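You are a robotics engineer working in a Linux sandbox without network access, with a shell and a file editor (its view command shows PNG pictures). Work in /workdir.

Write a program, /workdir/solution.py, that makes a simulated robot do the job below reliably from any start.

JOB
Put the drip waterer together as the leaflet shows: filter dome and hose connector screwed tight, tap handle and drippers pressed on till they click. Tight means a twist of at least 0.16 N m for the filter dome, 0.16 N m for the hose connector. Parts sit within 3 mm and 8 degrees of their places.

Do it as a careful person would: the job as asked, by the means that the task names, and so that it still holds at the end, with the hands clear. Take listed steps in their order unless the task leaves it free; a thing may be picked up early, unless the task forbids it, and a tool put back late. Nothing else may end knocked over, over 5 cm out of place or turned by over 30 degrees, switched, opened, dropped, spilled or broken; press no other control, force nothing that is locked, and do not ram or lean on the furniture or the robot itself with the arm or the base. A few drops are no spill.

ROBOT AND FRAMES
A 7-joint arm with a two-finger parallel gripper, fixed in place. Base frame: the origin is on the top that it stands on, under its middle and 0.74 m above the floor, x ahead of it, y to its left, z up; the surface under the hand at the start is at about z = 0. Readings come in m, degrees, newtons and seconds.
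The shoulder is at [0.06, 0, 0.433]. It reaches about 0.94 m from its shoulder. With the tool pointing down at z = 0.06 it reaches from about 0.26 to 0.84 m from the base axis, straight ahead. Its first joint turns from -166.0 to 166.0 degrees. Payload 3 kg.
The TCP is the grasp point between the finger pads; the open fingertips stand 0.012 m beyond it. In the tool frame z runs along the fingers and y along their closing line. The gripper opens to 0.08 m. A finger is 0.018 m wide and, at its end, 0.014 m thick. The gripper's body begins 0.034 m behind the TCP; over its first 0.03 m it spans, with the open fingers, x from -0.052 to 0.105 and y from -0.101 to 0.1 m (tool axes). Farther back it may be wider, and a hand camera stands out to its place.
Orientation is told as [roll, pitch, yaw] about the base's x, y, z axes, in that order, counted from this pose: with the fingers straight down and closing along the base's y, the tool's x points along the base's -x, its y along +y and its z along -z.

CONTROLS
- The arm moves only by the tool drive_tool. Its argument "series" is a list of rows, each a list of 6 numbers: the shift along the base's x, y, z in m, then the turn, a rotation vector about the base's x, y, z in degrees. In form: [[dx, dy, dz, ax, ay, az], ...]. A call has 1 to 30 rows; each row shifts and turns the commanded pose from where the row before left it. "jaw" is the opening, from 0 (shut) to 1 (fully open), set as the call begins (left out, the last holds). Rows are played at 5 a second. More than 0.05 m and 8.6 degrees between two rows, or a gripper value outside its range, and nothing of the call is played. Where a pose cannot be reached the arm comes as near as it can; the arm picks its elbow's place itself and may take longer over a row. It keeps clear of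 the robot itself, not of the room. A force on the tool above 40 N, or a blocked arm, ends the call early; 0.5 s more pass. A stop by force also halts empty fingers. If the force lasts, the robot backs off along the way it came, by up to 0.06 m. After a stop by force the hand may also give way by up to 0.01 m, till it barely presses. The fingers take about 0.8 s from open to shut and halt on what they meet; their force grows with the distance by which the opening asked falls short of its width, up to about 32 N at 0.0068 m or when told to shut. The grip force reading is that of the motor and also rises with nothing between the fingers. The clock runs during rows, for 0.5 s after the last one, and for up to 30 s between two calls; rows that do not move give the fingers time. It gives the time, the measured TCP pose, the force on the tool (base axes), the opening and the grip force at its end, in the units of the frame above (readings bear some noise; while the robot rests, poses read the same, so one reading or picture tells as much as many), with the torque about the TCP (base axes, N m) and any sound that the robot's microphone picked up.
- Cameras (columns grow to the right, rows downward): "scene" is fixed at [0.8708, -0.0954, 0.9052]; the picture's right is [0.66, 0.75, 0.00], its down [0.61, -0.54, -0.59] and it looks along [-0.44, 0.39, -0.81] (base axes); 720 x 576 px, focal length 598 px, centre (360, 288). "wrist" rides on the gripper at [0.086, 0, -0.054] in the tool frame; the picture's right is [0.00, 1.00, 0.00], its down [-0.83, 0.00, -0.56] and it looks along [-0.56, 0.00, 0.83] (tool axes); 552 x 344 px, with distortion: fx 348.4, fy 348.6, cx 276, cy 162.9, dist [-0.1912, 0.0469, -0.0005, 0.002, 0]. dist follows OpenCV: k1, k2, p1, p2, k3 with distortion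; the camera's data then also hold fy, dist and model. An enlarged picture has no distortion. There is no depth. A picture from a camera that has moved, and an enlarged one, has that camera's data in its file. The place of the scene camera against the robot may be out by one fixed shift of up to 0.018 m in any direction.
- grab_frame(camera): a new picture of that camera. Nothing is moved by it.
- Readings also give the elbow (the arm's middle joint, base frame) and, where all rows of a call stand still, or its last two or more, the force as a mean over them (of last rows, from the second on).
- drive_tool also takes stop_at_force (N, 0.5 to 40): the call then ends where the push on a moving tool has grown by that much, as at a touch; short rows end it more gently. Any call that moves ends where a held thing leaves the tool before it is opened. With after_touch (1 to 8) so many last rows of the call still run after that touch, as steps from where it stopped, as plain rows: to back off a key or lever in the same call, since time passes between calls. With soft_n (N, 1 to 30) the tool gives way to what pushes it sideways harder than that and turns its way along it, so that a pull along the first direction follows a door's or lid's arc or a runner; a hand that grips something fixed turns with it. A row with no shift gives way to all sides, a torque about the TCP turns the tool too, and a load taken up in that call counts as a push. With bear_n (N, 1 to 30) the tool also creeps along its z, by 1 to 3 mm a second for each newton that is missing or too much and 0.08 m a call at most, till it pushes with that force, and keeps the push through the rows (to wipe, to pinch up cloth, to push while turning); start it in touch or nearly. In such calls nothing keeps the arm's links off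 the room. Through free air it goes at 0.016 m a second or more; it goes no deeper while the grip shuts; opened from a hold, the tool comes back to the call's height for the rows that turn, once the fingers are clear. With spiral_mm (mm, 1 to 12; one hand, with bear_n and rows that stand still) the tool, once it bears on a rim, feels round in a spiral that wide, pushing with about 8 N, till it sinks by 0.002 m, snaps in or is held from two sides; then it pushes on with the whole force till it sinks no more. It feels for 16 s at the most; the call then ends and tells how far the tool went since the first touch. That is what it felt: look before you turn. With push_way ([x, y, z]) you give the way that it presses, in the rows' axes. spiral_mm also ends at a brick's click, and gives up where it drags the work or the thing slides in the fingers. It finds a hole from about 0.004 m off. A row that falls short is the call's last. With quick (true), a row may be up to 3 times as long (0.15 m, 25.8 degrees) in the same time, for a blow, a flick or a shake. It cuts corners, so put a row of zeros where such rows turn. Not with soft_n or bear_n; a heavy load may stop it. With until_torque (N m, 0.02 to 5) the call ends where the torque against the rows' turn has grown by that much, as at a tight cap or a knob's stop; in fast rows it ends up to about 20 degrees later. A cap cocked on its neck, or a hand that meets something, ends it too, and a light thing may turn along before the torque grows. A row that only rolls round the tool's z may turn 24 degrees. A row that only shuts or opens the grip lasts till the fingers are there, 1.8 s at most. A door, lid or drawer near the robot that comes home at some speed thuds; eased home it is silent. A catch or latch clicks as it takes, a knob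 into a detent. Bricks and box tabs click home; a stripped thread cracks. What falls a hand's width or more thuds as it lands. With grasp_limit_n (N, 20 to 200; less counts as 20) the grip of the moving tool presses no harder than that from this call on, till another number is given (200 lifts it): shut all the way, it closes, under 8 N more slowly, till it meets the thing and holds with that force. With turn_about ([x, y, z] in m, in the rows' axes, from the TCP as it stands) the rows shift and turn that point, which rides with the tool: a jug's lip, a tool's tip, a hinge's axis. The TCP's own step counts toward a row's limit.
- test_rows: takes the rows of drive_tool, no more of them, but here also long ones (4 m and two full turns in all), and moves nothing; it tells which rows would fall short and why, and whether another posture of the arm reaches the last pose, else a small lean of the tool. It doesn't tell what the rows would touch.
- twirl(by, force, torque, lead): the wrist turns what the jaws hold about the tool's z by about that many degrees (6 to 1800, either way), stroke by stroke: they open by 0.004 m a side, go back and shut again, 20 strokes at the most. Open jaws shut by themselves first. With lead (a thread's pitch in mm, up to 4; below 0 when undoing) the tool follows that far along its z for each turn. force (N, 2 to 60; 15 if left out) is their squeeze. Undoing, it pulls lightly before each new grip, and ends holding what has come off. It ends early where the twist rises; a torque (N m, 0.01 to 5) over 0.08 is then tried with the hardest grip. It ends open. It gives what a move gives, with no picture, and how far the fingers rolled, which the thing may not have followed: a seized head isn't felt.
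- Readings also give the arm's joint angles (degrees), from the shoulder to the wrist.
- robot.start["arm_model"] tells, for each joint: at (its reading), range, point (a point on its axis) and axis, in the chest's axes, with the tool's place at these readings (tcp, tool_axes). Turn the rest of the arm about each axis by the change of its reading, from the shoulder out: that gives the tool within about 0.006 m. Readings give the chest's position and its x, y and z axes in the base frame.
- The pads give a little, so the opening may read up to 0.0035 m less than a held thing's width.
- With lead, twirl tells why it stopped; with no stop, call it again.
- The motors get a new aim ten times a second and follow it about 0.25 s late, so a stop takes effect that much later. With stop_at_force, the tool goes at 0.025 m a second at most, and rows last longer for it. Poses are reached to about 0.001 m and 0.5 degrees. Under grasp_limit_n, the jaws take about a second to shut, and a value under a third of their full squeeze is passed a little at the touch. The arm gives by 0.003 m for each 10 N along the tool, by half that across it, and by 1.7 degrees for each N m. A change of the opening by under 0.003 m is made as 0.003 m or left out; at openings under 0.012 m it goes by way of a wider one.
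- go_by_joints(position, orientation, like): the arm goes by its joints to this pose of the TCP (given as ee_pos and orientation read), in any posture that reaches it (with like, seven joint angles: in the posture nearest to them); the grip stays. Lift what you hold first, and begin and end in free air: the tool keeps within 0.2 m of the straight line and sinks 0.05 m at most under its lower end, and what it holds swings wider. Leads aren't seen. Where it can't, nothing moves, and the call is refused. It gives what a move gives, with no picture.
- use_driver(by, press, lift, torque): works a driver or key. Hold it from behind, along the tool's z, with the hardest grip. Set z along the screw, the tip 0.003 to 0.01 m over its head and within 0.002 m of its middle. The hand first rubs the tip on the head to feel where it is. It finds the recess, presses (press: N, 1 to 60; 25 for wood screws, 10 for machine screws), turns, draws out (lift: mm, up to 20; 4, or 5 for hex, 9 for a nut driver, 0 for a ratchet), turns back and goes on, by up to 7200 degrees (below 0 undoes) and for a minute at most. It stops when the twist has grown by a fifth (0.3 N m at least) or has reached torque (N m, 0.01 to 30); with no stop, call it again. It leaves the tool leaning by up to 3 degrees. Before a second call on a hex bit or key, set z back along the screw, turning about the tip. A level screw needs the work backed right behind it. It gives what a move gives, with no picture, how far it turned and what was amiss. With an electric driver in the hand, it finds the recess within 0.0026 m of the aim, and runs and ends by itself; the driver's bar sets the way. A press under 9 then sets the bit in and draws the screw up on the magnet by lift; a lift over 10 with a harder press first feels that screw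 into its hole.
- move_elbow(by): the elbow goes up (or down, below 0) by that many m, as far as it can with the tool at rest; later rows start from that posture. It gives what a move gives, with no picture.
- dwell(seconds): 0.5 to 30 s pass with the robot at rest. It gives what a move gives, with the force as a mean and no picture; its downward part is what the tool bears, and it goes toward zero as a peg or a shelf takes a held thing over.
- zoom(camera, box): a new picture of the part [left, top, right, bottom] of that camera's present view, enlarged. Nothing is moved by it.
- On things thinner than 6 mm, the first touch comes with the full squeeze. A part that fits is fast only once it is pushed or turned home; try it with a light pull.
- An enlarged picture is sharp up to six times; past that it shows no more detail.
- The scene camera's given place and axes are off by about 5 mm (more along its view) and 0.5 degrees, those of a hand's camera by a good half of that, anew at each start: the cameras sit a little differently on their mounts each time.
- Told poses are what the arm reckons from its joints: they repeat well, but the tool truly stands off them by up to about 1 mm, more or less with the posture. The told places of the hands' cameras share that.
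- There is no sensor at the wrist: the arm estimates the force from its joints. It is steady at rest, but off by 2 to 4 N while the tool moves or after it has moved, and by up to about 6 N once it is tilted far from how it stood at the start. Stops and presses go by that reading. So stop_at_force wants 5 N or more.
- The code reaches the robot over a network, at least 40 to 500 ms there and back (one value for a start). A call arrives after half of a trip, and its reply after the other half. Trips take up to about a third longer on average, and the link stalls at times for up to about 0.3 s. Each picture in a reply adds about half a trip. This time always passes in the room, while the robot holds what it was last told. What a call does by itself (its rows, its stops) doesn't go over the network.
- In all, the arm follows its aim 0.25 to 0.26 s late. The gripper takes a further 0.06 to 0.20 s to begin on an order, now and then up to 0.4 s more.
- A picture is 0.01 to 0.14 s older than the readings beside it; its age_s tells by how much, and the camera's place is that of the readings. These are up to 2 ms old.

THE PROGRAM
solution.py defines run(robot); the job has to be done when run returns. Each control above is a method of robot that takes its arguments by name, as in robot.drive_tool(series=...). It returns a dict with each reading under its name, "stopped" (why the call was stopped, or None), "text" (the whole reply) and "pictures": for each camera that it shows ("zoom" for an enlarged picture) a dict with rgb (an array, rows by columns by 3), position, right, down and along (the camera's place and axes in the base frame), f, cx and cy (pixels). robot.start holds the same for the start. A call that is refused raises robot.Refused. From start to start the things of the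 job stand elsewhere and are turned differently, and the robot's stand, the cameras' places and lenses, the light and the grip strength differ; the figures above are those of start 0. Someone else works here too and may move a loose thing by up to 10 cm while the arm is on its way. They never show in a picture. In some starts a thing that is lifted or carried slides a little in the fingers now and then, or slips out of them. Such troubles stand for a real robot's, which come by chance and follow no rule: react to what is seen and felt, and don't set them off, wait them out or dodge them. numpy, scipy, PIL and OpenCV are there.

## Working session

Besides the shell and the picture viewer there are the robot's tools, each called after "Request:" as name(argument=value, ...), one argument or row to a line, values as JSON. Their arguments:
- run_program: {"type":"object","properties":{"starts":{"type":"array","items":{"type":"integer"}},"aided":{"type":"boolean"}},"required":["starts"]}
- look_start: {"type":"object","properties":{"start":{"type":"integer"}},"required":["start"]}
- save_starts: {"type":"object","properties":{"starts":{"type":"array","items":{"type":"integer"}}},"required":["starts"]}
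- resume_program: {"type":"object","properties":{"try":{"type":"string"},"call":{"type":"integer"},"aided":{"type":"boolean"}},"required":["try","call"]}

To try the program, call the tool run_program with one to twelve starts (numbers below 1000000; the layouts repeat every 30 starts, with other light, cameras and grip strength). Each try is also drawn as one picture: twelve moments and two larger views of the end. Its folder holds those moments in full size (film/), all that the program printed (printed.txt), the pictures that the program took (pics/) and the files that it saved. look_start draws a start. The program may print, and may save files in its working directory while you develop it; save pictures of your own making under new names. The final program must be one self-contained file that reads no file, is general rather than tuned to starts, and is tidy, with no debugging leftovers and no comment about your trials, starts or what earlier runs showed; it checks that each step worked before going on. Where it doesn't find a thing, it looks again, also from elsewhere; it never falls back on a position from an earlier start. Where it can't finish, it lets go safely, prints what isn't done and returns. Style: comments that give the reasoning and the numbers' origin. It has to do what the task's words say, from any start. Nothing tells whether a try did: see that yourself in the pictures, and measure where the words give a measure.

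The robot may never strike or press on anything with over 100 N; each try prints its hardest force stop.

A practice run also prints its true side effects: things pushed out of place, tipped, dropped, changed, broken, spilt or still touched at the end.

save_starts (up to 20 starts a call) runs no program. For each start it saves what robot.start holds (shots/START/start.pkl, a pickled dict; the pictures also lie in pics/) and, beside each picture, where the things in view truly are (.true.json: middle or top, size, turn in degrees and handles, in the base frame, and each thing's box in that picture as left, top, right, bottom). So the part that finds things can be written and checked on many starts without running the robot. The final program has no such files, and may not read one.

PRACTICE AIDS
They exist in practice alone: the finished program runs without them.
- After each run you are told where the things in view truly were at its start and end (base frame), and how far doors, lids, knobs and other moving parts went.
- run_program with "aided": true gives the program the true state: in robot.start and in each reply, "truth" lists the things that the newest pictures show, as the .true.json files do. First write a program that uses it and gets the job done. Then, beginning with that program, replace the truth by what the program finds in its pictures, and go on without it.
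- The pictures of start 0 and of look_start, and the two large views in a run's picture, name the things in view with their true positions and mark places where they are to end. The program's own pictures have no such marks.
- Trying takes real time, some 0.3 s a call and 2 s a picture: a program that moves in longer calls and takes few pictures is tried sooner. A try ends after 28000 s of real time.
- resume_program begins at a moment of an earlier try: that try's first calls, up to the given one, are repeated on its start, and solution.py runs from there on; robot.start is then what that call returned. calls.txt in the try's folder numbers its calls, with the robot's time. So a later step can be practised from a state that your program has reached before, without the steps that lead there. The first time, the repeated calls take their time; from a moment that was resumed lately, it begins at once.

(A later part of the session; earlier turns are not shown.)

View /workdir/v/a.png

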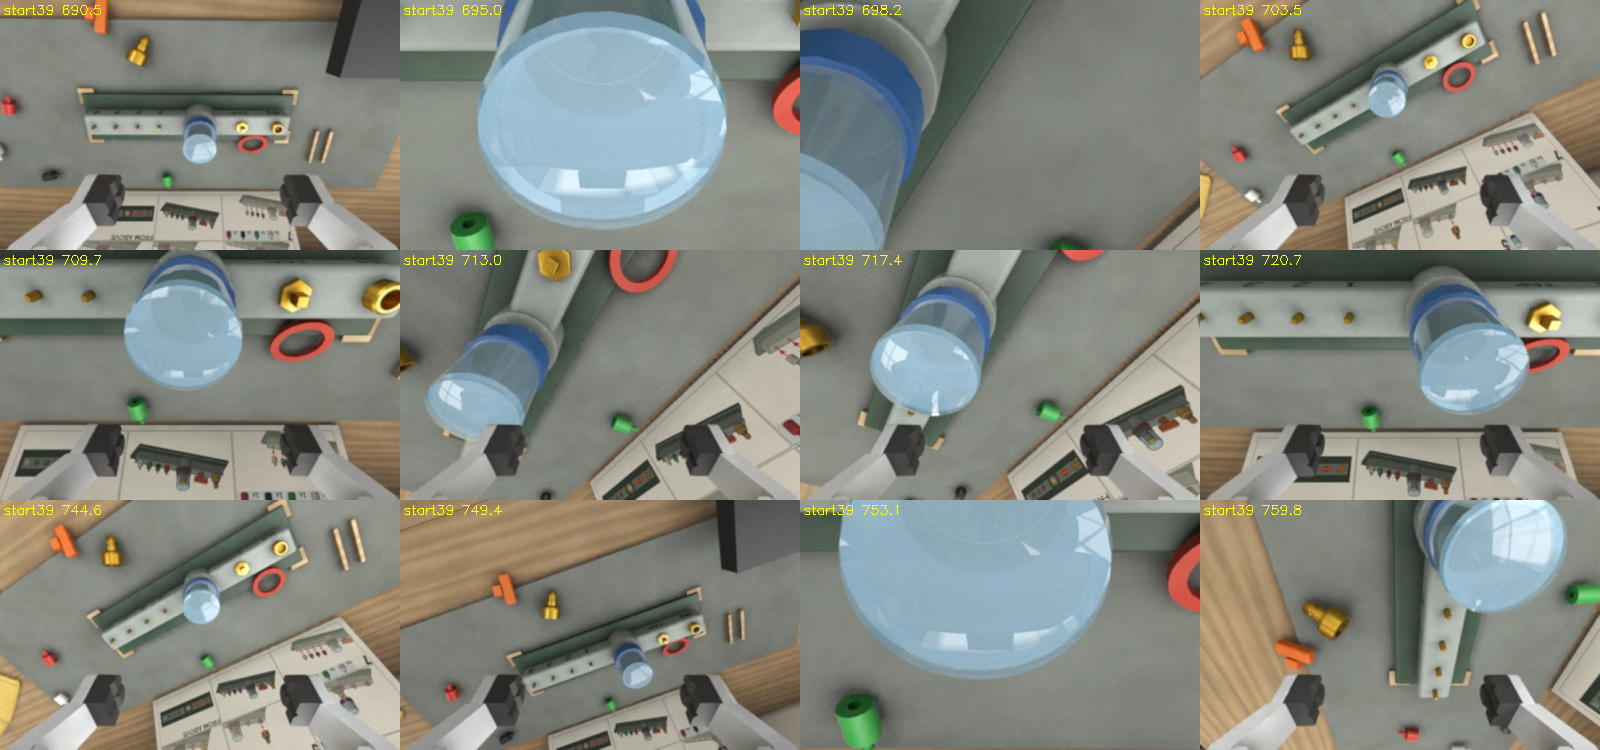

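```bash
cd /workdir && wc -l src/*.py && cat build.py
```

```text
   92 src/a_geo.py
  186 src/b_kin.py
  163 src/c_arm.py
   53 src/dev.py
  188 src/e_see.py
  222 src/f_things.py
  126 src/g_bench.py
  240 src/h_eyes.py
  226 src/i_plan.py
  340 src/j_job.py
 1836 total
import sys,re,glob,base64
# python build.py [extra dev main] [state.pkl]   |  python build.py final
files=sorted(glob.glob('src/?_*.py'))
if sys.argv[1:]==['final']:
    s=''.join(open(f).read() for f in files)
    s=''.join(l for l in s.splitlines(True) if not l.rstrip().endswith('# DEV')).rstrip().replace('  # FINAL','')+'\n'
else:
    k=[i for i,f in enumerate(files) if 'a_geo' in f][0]
    s=''.join(open(f).read() for f in files[:k+1]+['src/dev.py']+files[k+1:])
    s=''.join(l for l in s.splitlines(True) if not l.rstrip().endswith('# FINAL'))
    if len(sys.argv)>2: s+='\nSTATE = %r\n'%base64.b64encode(open(sys.argv[2],'rb').read())
    if len(sys.argv)>1: s+=open(sys.argv[1]).read()
open('solution.py','w').write(s); compile(s,'solution.py','exec'); print(len(s.splitlines()),'lines')
```

```bash
cd /workdir && cat src/a_geo.py src/dev.py src/b_kin.py
```

```text
import itertools
from dataclasses import dataclass, field

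import cv2
import numpy as np
from scipy.ndimage import map_coordinates
from scipy.optimize import least_squares
from scipy.spatial.transform import Rotation

# ---------------------------------------------------------------------------
# Poses: 4 x 4 matrices, or stacks of them. Millimetres and degrees throughout.
# ---------------------------------------------------------------------------

UP = np.array([0.0, 0.0, 1.0])


def identity(shape):
    T = np.zeros(shape + (4, 4))
    T[...] = np.eye(4)
    return T


def shift(x=0.0, y=0.0, z=0.0):
    T = identity(np.broadcast(x, y, z).shape)
    T[..., 0, 3], T[..., 1, 3], T[..., 2, 3] = x, y, z
    return T


def turn(axis, degrees):
    i, j = {"x": (1, 2), "y": (2, 0), "z": (0, 1)}[axis]
    a = np.radians(degrees)
    T = identity(np.shape(a))
    T[..., i, i] = T[..., j, j] = np.cos(a)
    T[..., j, i], T[..., i, j] = np.sin(a), -np.sin(a)
    return T


def frame(R, p):
    T = np.eye(4)
    T[:3, :3], T[:3, 3] = R, p
    return T


def step(v):
    """The pose given by a shift v[:3] and a rotation vector v[3:]."""
    return frame(Rotation.from_rotvec(v[3:6], degrees=True).as_matrix(), v[:3])


def inv(T):
    return np.linalg.inv(T)


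def place(T, points):
    """Points (n, 3) of the frame or frames T, told in the frame around."""
    return np.asarray(points, float) @ np.swapaxes(T[..., :3, :3], -1, -2) + T[..., None, :3, 3]


def at(T, x=0.0, y=0.0, z=0.0):
    return T[..., :3, :3] @ np.array([x, y, z], float) + T[..., :3, 3]


def difference(A, B):
    """Shift and rotation vector, in the outer axes, that lead from pose A to pose B."""
    w = Rotation.from_matrix(B[:3, :3] @ A[:3, :3].T).as_rotvec(degrees=True)
    return np.r_[B[:3, 3] - A[:3, 3], w]


def length(v):
    return np.sqrt(np.einsum("...i,...i", v, v))


def unit(v):
    return v / np.maximum(length(v), 1e-9)[..., None]


def angle(u, v):
    return np.degrees(np.arccos(np.clip(np.sum(unit(u) * unit(v), -1), -1, 1)))


def wrap(degrees, period=360.0):
    return (degrees + period / 2) % period - period / 2


def heading(v):
    return np.degrees(np.arctan2(v[..., 1], v[..., 0]))


def grid(*axes):
    """All combinations of the values, as one flat array for each axis."""
    return [a.ravel() for a in np.meshgrid(*axes, indexing="ij")]


import time as _time, pickle as _pickle
VERBOSE = True
QUIET = False
_LOG = []
def note(*a):
    if not _LOG: _LOG.append(open('log.txt', 'w'))
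    print(*a, file=_LOG[0], flush=True)
def log(*a):
    note(*[np.round(x, 2).tolist() if isinstance(x, (np.ndarray, float, np.floating)) else x for x in a])
def trace(control, arguments, r):
    if not VERBOSE: return
    a = {k: v for k, v in arguments.items() if k not in ('series', 'position', 'orientation', 'like')}
    extra = [l for l in r['text'].split('\n') if not l.startswith(('clock', 'ee_pos', 'orientation', 'force:', 'mean force', 'wrist_torque', 'grip_width', 'finger_force', 'joint', 'elbow', 'chest', 'stop'))]
    s = ''
    if 'series' in arguments: s = (np.sum(arguments['series'], 0) * [1000, 1000, 1000, 1, 1, 1]).round(1).tolist()
    if 'like' in arguments: s = 'dq %.1f' % np.abs(np.array(arguments['like']) - r['joint angles']).max()
    note('   .', r['clock'], control[:5], s, a or '', (np.array(r['ee_pos']) * 1000).round(1).tolist(), r['orientation'], 'F', r['force'], 'T', r['wrist_torque'], 'w', round(r['grip_width'] * 1000, 1), r['finger_force'], (r['stopped'] or '')[:110], extra or '')
SHOW = [0]
def show(tag, sights, x, up=1):
    if SHOW is None: return
    pics = []
    for s in sights:
        if not any(s.picture is p for p in pics): pics.append(s.picture)
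    p = pics[-1]
    im = np.ascontiguousarray(np.clip(p.raw, 0, 255).astype(np.uint8)[:, :, ::-1])
    for s in sights:
        if s.picture is p:
            for u in p.lens(place(s.view(x), s.outline(x)[0])): cv2.circle(im, tuple(int(k) for k in np.rint(u)), 0, (255, 0, 255), -1)
    SHOW[0] += 1
    cv2.putText(im, f'{SHOW[0]} {tag} ' + ' '.join(f'{s.support:.2f}/{s.count}' for s in sights if s.picture is p), (3, 14), 0, .45, (0, 255, 255), 1)
    cv2.imwrite(f'dbg_{SHOW[0]:03d}_{tag.replace(" ", "_")}.jpg', im)
def save_state(job, tag):
    b = job.bench
    _pickle.dump(dict(M=b.manifold, corr=job.eyes.correction, mat=job.eyes.mat, mount=job.eyes.mount, lens=(job.eyes.lens.size, job.eyes.lens.f, job.eyes.lens.centre), parts=[(p.pose, p.sure, p.mounted) for p in b.parts],
                      held=None if b.held is None else b.parts.index(b.held), grip=b.grip, hold=None if b.held is None else b.held.holds.index(job.hold)), open(f'state_{tag}.pkl', 'wb'))
    note('STATE', tag, 'clock', job.arm.reply['clock'])
def load_state(robot):
    import base64
    st = _pickle.loads(base64.b64decode(STATE))
    job = Job.__new__(Job); job.hold = job.home = None; job.arm = Arm(robot); e = job.eyes = Eyes.__new__(Eyes)
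    e.arm, e.mount, e.correction, e.mat = job.arm, st['mount'], st['corr'], st['mat']
    e.lens = Picture.__new__(Picture); e.lens.size, e.lens.f, e.lens.centre = st['lens']
    b = job.bench = e.bench = Bench(st['M']); job.planner = Planner(job.arm, b)
    for p, v in zip(b.parts, st['parts']): p.pose, p.sure, p.mounted = v
    if st['held'] is not None:
        b.held = b.parts[st['held']]; job.hold = b.held.holds[st['hold']]; job.carry(st['grip'])
    return job
def keep(tag, picture):
    SHOW[0] += 1
    im = np.ascontiguousarray(np.clip(picture.raw, 0, 255).astype(np.uint8)[:, :, ::-1]); cv2.putText(im, f'{SHOW[0]} {tag}', (3, 14), 0, .45, (0, 255, 255), 1)
    cv2.imwrite(f'dbg_{SHOW[0]:03d}_{tag.replace(" ", "_")}.jpg', im)
    p = {k: getattr(picture, k) for k in ('told', 'pose', 'f', 'centre', 'opening', 'tool')}; p['raw'] = np.uint8(np.clip(picture.raw + .5, 0, 255)); p['mat'] = (picture.raw / picture.rgb)[np.isfinite(picture.raw / picture.rgb).all(-1)][0]
    _pickle.dump(p, open(f'dbg_{SHOW[0]:03d}.pkl', 'wb'))
# ---------------------------------------------------------------------------
# The arm's kinematics. The lengths are the distances between the joint axes
# that robot.start["arm_model"] tells; the joints turn about z y z y z y z.
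# ---------------------------------------------------------------------------

SHOULDER = np.array([60.0, 0.0, 433.0])
UPPER_ARM = np.array([82.5, 0.0, 316.0])
FOREARM = np.array([-82.5, 0.0, 384.0])
WRIST_TO_TCP = np.array([-88.0, 0.0, 207.0])
JOINT_LOW = np.array([-164.0, -99.0, -164.0, 6.0, -164.0, -33.0, -209.0])
JOINT_HIGH = np.array([164.0, 99.0, 164.0, 174.0, 164.0, 179.0, 119.0])
FINGERS_DOWN = turn("y", 180.0)      # the pose that the robot calls orientation [0, 0, 0]


def link_frames(q):
    """Frames of the upper arm, the forearm, the two wrist links and the tool at joint angles q."""
    q = np.moveaxis(np.asarray(q, float), -1, 0)
    upper = shift(*SHOULDER) @ turn("z", q[0]) @ turn("y", q[1]) @ turn("z", q[2])
    fore = upper @ shift(*UPPER_ARM) @ turn("y", q[3])
    wrist = fore @ shift(*FOREARM) @ turn("z", q[4])
    bent = wrist @ turn("y", q[5])
    return upper, fore, wrist, bent, bent @ shift(*WRIST_TO_TCP) @ turn("z", q[6])


def tool_pose(q):
    return link_frames(q)[-1]


def joint_margin(q):
    return np.minimum(q - JOINT_LOW, JOINT_HIGH - q)


def postures(T, last=np.arange(-204.0, 116.0, 4.0)):
    """Joint angles (n, 7) that reach the tool pose T, in closed form for each angle of the last joint."""
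    bent = T @ turn("z", -last) @ shift(*-WRIST_TO_TCP)
    w = np.einsum("nji,nj->ni", bent[:, :3, :3], bent[:, :3, 3] - SHOULDER)
    a, b = length(UPPER_ARM), length(FOREARM)
    cosine = (length(w) ** 2 - a * a - b * b) / (2 * a * b)
    elbow = np.degrees(np.arccos(np.clip(cosine, -1, 1))) + angle(UPPER_ARM, FOREARM)
    u = turn("y", -elbow)[:, :3, :3] @ UPPER_ARM + FOREARM
    sine = -w[:, 1] / u[:, 0]
    ok = (np.abs(cosine) < 1) & (np.abs(sine) < 1)
    bent, w, u, elbow, last = bent[ok], w[ok], u[ok], elbow[ok], last[ok]
    roll = np.degrees(np.arcsin(sine[ok]))
    found = []
    for q5 in (roll, wrap(180 - roll)):
        q6 = wrap(np.degrees(np.arctan2(u[:, 0] * np.cos(np.radians(q5)), u[:, 2]) - np.arctan2(w[:, 0], w[:, 2])))
        R = bent @ turn("y", -q6) @ turn("z", -q5) @ turn("y", -elbow)
        q1, q2 = heading(R[:, :2, 2]), angle(R[:, :3, 2], UP)
        q3 = np.degrees(np.arctan2(R[:, 2, 1], -R[:, 2, 0]))
        found.append(np.c_[q1, q2, q3, elbow, q5, q6, last])
        found.append(np.c_[wrap(q1 + 180), -q2, wrap(q3 + 180), elbow, q5, q6, last])
    q = np.vstack(found)
    return q[joint_margin(q).min(1) > 2]


def follow(q, T):
    """The posture at pose T that the least joint motion from q leads to, as in a straight move; or None."""
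    q = np.array(q, float)
    weight = np.r_[np.ones(3), np.full(3, 4.0)]       # one degree counts as 4 mm
    for _ in range(25):
        upper, fore, wrist, bent, tool = link_frames(q)
        error = difference(tool, T) * weight
        if length(error) < 0.1:
            return q if joint_margin(q).min() > 1 else None
        axes = np.array([UP, turn("z", q[0])[:3, 1], upper[:3, 2], fore[:3, 1], wrist[:3, 2], bent[:3, 1], tool[:3, 2]])
        levers = tool[:3, 3] - np.array([F[:3, 3] for F in (upper, upper, upper, fore, wrist, wrist, tool)])
        J = (np.c_[np.radians(np.cross(axes, levers)), axes] * weight).T
        dq = J.T @ np.linalg.solve(J @ J.T + 0.02 * np.eye(6), error)
        q += dq / max(1.0, np.abs(dq).max() / 8)
    return None


def awkwardness(q):
    """Low for postures with the elbow up, a plain wrist and room left in every joint."""
    cramped = np.sum(np.maximum(0, 1 - joint_margin(q) / [30, 20, 30, 12, 30, 20, 30]) ** 2, -1)
    straight = np.maximum(0, 1 - (q[..., 3] - 27) / 25) ** 2
    return 4 * cramped + 2 * straight + (q[..., 2] / 70) ** 2 + (q[..., 4] / 110) ** 2


# ---------------------------------------------------------------------------
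# What the robot has to keep clear of, and its own shape.
# ---------------------------------------------------------------------------

@dataclass
class Block:
    """A box, or a cylinder round its z, with its middle at `pose`."""
    pose: np.ndarray
    half: np.ndarray
    round: bool = False

    def __post_init__(self):
        self.back, self.span = inv(self.pose), length(self.half)

    def moved(self, T, grown=0.0):
        return Block(T @ self.pose, self.half + grown, self.round)

    def distance(self, points):
        """From the surface; below zero inside."""
        p = np.abs(self.back[:3, :3] @ points.reshape(-1, 3).T + self.back[:3, 3:])
        if self.round:
            p = np.array([np.sqrt(p[0] ** 2 + p[1] ** 2), p[2]])
        d = p - self.half[-len(p):, None]
        return (np.sqrt((np.maximum(d, 0) ** 2).sum(0)) + np.minimum(d.max(0), 0)).reshape(points.shape[:-1])

    def skin(self, spacing):
        """Points all over the surface."""
        counts = np.ceil(2 * self.half / spacing).astype(int) + 1
        p = np.stack(grid(*[np.linspace(-1, 1, n) for n in counts]), -1)
        p = p[np.abs(p).max(1) > 0.999]
        if self.round:
            p[:, :2] = unit(p[:, :2]) * np.abs(p[:, :2]).max(1, keepdims=True)
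        return place(self.pose, p * self.half)


def box(xs, ys, zs):
    low, high = np.array([xs, ys, zs], float).T
    return Block(shift(*(low + high) / 2), (high - low) / 2)


def post(radius, z0, z1, x=0.0, y=0.0):
    return Block(shift(x, y, (z0 + z1) / 2), np.array([radius, radius, (z1 - z0) / 2]), True)


# The hand in its own axes: the robot's description, refined from a side view of the hand.
CAMERA_HOUSING = Block(shift(93.5, 0, -67.5) @ turn("y", -34.1), np.array([13.0, 17.0, 13.0]))
PALM = [
    box((-20, 20), (-102, 102), (-60, -34)),
    box((-29, 29), (-102, 102), (-107, -60)),
    box((-45, 45), (-102, 102), (-155, -107)),
    box((-52, -29), (-19, 19), (-84, -47)),
    Block(shift(57, 0, -86) @ turn("y", -23.0), np.array([32.0, 6.0, 6.0])),
    CAMERA_HOUSING,
]
PALM_POINTS = np.vstack([b.skin(s) for b, s in zip(PALM, (14, 22, 35, 14, 16, 13))])
# One finger with its pad at y = 0; the corners of its tip are cut off by 3 mm.
FINGER = [box((-6, 6), (0, 14), (9, 12)), box((-9, 9), (0, 14.5), (-8, 9)),
          box((-10, 10), (0, 21), (-20, -8)), box((-11, 11), (0, 27), (-34, -20))]
FINGER_POINTS = np.vstack([b.skin(s) for b, s in zip(FINGER, (7, 9, 12, 14))])
# Balls round the links: the link's number in link_frames, the middle there, the radius.
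LINK_BALLS = [(1, (0, 0, 0), 95), (1, (-82, 0, 120), 70), (1, (-82, 0, 220), 70), (2, (0, 0, -90), 85),
              (2, (0, 45, 0), 70), (2, (0, -45, 0), 70), (3, (-88, 0, -15), 65), (3, (-88, 0, 55), 50)]
# The robot's stand as the scene camera shows it: foot, plate and the pole on the plate; then the trunk.
STAND = [post(100, 0, 60), box((-220, 140), (-140, 220), (55, 103)), post(50, 100, 1500, -185, 165)]
TRUNK = [post(78, 100, 300, 60), box((-95, 60), (-95, 95), (100, 200)), post(115, 300, 500, 60)]


def finger_points(opening):
    one = FINGER_POINTS + [0, opening / 2, 0]
    return np.vstack([one, one * [1, -1, 1]])


def clearance(points, blocks, radii=0.0, far=55.0):
    """For each set of points (..., n, 3), its least distance from the blocks, up to `far`."""
    shape = points.shape[:-2]
    points = points.reshape((-1,) + points.shape[-2:])
    middle = points.mean(1)
    reach = (length(points - middle[:, None]) + radii).max(1)
    least = np.full(len(points), far)
    # Most blocks are too far off to matter, which the ball round each of them shows cheaply.
    apart = length(middle[:, None] - np.reshape([block.pose[:3, 3] for block in blocks], (-1, 3))) - reach[:, None]
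    for block, gap in zip(blocks, apart.min(0, initial=np.inf)):
        if gap - block.span < far:
            near = block.distance(middle) - reach < least
            if near.any():
                least[near] = np.minimum(least[near], (block.distance(points[near]) - radii).min(-1))
    return least.reshape(shape)


def hand_clearance(T, opening, blocks):
    """The palm counts as 2 mm thicker, as its shape is known less well than the fingers'."""
    return np.minimum(clearance(place(T, finger_points(opening)), blocks),
                      clearance(place(T, PALM_POINTS), blocks) - 2)


def arm_clearance(q, blocks):
    """The links' distance from the blocks, and the hand's from the forearm and the upper arm."""
    frames = link_frames(q)
    balls = np.stack([at(frames[link], *middle) for link, middle, _ in LINK_BALLS], -2)
    radii = np.array([radius for _, _, radius in LINK_BALLS], float)
    corners = place(frames[-1], [(100, 0, -70), (0, 90, -60), (0, -90, -60), (0, 90, -140), (0, -90, -140)])
    own = np.concatenate([balls[..., :4, :], place(frames[0], [(0, 0, 150), (0, 0, 250)])], -2)
    folded = length(corners[..., None, :] - own[..., None, :, :]).min((-1, -2)) - 90
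    return np.minimum(clearance(balls, blocks, radii), folded)
```

```bash
cd /workdir && cat src/c_arm.py
```

```text
# ---------------------------------------------------------------------------
# Moving the arm.
# ---------------------------------------------------------------------------

class Trouble(Exception):
    """A step did not work out; whoever asked for it looks again and tries anew."""


class NoWay(Trouble):
    """No clear way was found, and the arm has not moved."""


class Arm:
    CRUISE = 75.0       # a height that clears any loose part, wherever it may have been moved to

    def __init__(self, robot):
        self.robot = robot
        self.load = np.zeros((0, 3))        # surface points of what the fingers hold, in the tool's axes
        self.random = np.random.default_rng(0)
        self.heard = ""
        self.read(robot.start)

    def read(self, reply):
        self.reply = reply
        R = Rotation.from_euler("xyz", reply["orientation"], degrees=True).as_matrix()
        self.pose = frame(R @ FINGERS_DOWN[:3, :3], 1000 * np.array(reply["ee_pos"]))
        self.joints = np.array(reply["joint angles"])
        self.opening = 1000 * reply["grip_width"]
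        self.force, self.twist = np.array(reply["force"]), reply["wrist_torque"][2]
        self.heard += "".join(line for line in reply["text"].splitlines() if line.startswith("heard"))
        return reply

    def call(self, control, **arguments):
        try:
            reply = getattr(self.robot, control)(**arguments)
        except self.robot.Refused as refusal:
            raise Trouble(f"{control} was refused: {refusal}") from None
        trace(control, arguments, reply)  # DEV
        return self.read(reply)

    def drive(self, rows, **options):
        """drive_tool, with the rows' shifts in mm."""
        series = np.reshape(rows, (-1, 6)) * np.r_[np.full(3, 0.001), np.ones(3)]
        return self.call("drive_tool", series=series.tolist(), **options)

    def wait(self, seconds=0.5):
        return self.call("dwell", seconds=seconds)

    def grip(self, opening, **options):
        return self.drive(np.zeros(6), jaw=float(np.clip(opening / 80, 0, 1)), **options)

    def slide(self, T, stride=15.0, **options):
        """Straight to the pose T, `stride` mm a row."""
        d = difference(self.pose, T)
        n = int(np.clip(np.ceil(max(length(d[:3]) / stride, length(d[3:]) / 5)), 1, 28))
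        return self.drive([d / n] * n + [np.zeros(6)], **options)

    def feel(self, T, force=5):
        """Towards T until something is touched; at 5 mm a second the stop's lag adds only a millimetre."""
        return self.slide(T, stride=1.0, stop_at_force=force)

    def bear(self, force, aside=(0, 0), **options):
        """Presses straight down with that force, while it moves `aside`."""
        return self.drive([np.r_[aside, np.zeros(4)] / 8] * 8, bear_n=force, push_way=[0, 0, -1], **options)

    def swing(self, axis, degrees, pace, **options):
        """Turns about the vertical through the point `axis`, `pace` degrees a row. Returns how far it got."""
        start, n = self.pose, int(np.ceil(abs(degrees) / pace))
        poses = shift(*axis) @ turn("z", np.linspace(0, degrees, n + 1)) @ shift(*-axis) @ start
        self.drive([difference(a, b) for a, b in zip(poses, poses[1:])] + [np.zeros(6)], **options)
        return abs(difference(start, self.pose)[5])

    def room(self, q, blocks):
        """How far the robot and its load stay from everything in the postures q."""
        T = tool_pose(q)
        least = np.minimum(hand_clearance(T, self.opening, blocks + STAND + TRUNK), arm_clearance(q, blocks + STAND))
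        if len(self.load):
            least = np.minimum(least, clearance(place(T, self.load), blocks + STAND + TRUNK))
        return least

    def lowest(self, T):
        return place(T, np.vstack([finger_points(self.opening), PALM_POINTS[::7], self.load]))[..., 2].min(-1)

    def route(self, goal, blocks, wanted):
        """Postures to pass on the way to `goal`, straight in joint space, as low over things as is safe."""
        start = self.joints
        ends = tool_pose(np.array([start, goal]))
        room, low = self.room(np.array([start, goal]), blocks) - 1, self.lowest(ends) - 4
        log("route room", room) if room.min() < 0 else 0  # DEV

        def clear(a, b):
            q = np.linspace(a, b, 2 + int(np.abs(a - b).max() / 2))
            # Near its two ends a way can't have more room than the ends have themselves.
            T = tool_pose(q)
            gone = T[:, None, :3, 3] - ends[:, :3, 3]
            away = np.maximum(length(gone) - 60, length(gone[..., :2]) * (room < 8))
            need = np.minimum(wanted, (room + 0.2 * away).min(1))
            height = np.minimum(self.CRUISE, (low + 0.4 * length(gone[..., :2])).min(1))
            return (self.lowest(T) >= height).all() and all(
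                (self.room(q[k::4], blocks) >= need[k::4]).all() for k in range(min(4, len(q))))

        def raised(q, T):
            """Ways from q straight up, each longer than the one before."""
            ways = [[q]]
            for rise in (30, 60, 100, 150, 220):
                q = follow(q, shift(z=rise) @ T)
                if q is None or not clear(ways[-1][-1], q):
                    break
                ways.append(ways[-1] + [q])
            return ways

        def shortened(way):
            if len(way) < 2:
                return []
            k = next(k for k in range(len(way) - 1, 0, -1) if k == 1 or clear(way[0], way[k]))
            return [way[k]] + shortened(way[k:])

        if clear(start, goal):
            return [goal]
        trees = raised(start, ends[0]), raised(goal, ends[1])
        for out, back in sorted(itertools.product(*trees), key=lambda pair: len(pair[0]) ** 3 + len(pair[1]) ** 3)[1:]:
            if clear(out[-1], back[-1]):
                return shortened(out + back[::-1])
        # Otherwise ways grow from both ends towards chance postures with the hand high, until two of them meet.
        for tries in range(500):
            aim = start + self.random.uniform() * (goal - start)
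            aim[[1, 3]] += self.random.uniform() * (np.array([0, 110]) - aim[[1, 3]])
            aim = np.clip(aim + self.random.normal(0, 8 + tries / 15, 7), JOINT_LOW + 6, JOINT_HIGH - 6)
            tree = trees[tries % 2]
            way = min(tree, key=lambda way: length(way[-1] - aim))
            q = way[-1] + (aim - way[-1]) * self.random.choice([0.1, 0.3, 1.0])
            if clear(way[-1], q):
                tree.append(way + [q])
                out, back = (min(tree, key=lambda way: length(way[-1] - q)) for tree in trees)
                if clear(out[-1], back[-1]):
                    return shortened(out + back[::-1])
        raise NoWay("no clear way to the next pose")

    def travel(self, goal, blocks, wanted=18.0):
        """To the posture `goal`, in pieces short enough that the arm keeps to the checked way."""
        for stop in self.route(goal, blocks, wanted):
            start = self.joints
            pieces = int(np.ceil(np.max(np.abs(stop - start) / [40, 30, 40, 40, 60, 50, 90]) - 0.01))
            for q in np.linspace(start, stop, pieces + 1)[1:]:
                T = tool_pose(q)
                turned = Rotation.from_matrix(T[:3, :3] @ FINGERS_DOWN[:3, :3]).as_euler("xyz", degrees=True)
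                reply = self.call("go_by_joints", position=(T[:3, 3] / 1000).tolist(),
                                  orientation=turned.tolist(), like=q.tolist())
                if reply["stopped"] or length(self.pose[:3, 3] - T[:3, 3]) > 10:
                    raise Trouble(f"the arm was stopped on its way: {reply['stopped']}")

    def choices(self, T, blocks, wanted=8.0):
        """Clear postures for the pose T with their costs: the handiest first, each well unlike those before."""
        q = postures(T)
        cost = awkwardness(q) + np.abs(q - self.joints).sum(1) / 600
        while np.isfinite(cost).any():
            k = np.argmin(cost)
            clear = arm_clearance(q[k], blocks + STAND) > wanted
            if clear:
                yield q[k], cost[k]
            cost[np.abs(q - q[k]).max(1) < (35 if clear else 15)] = np.inf
```

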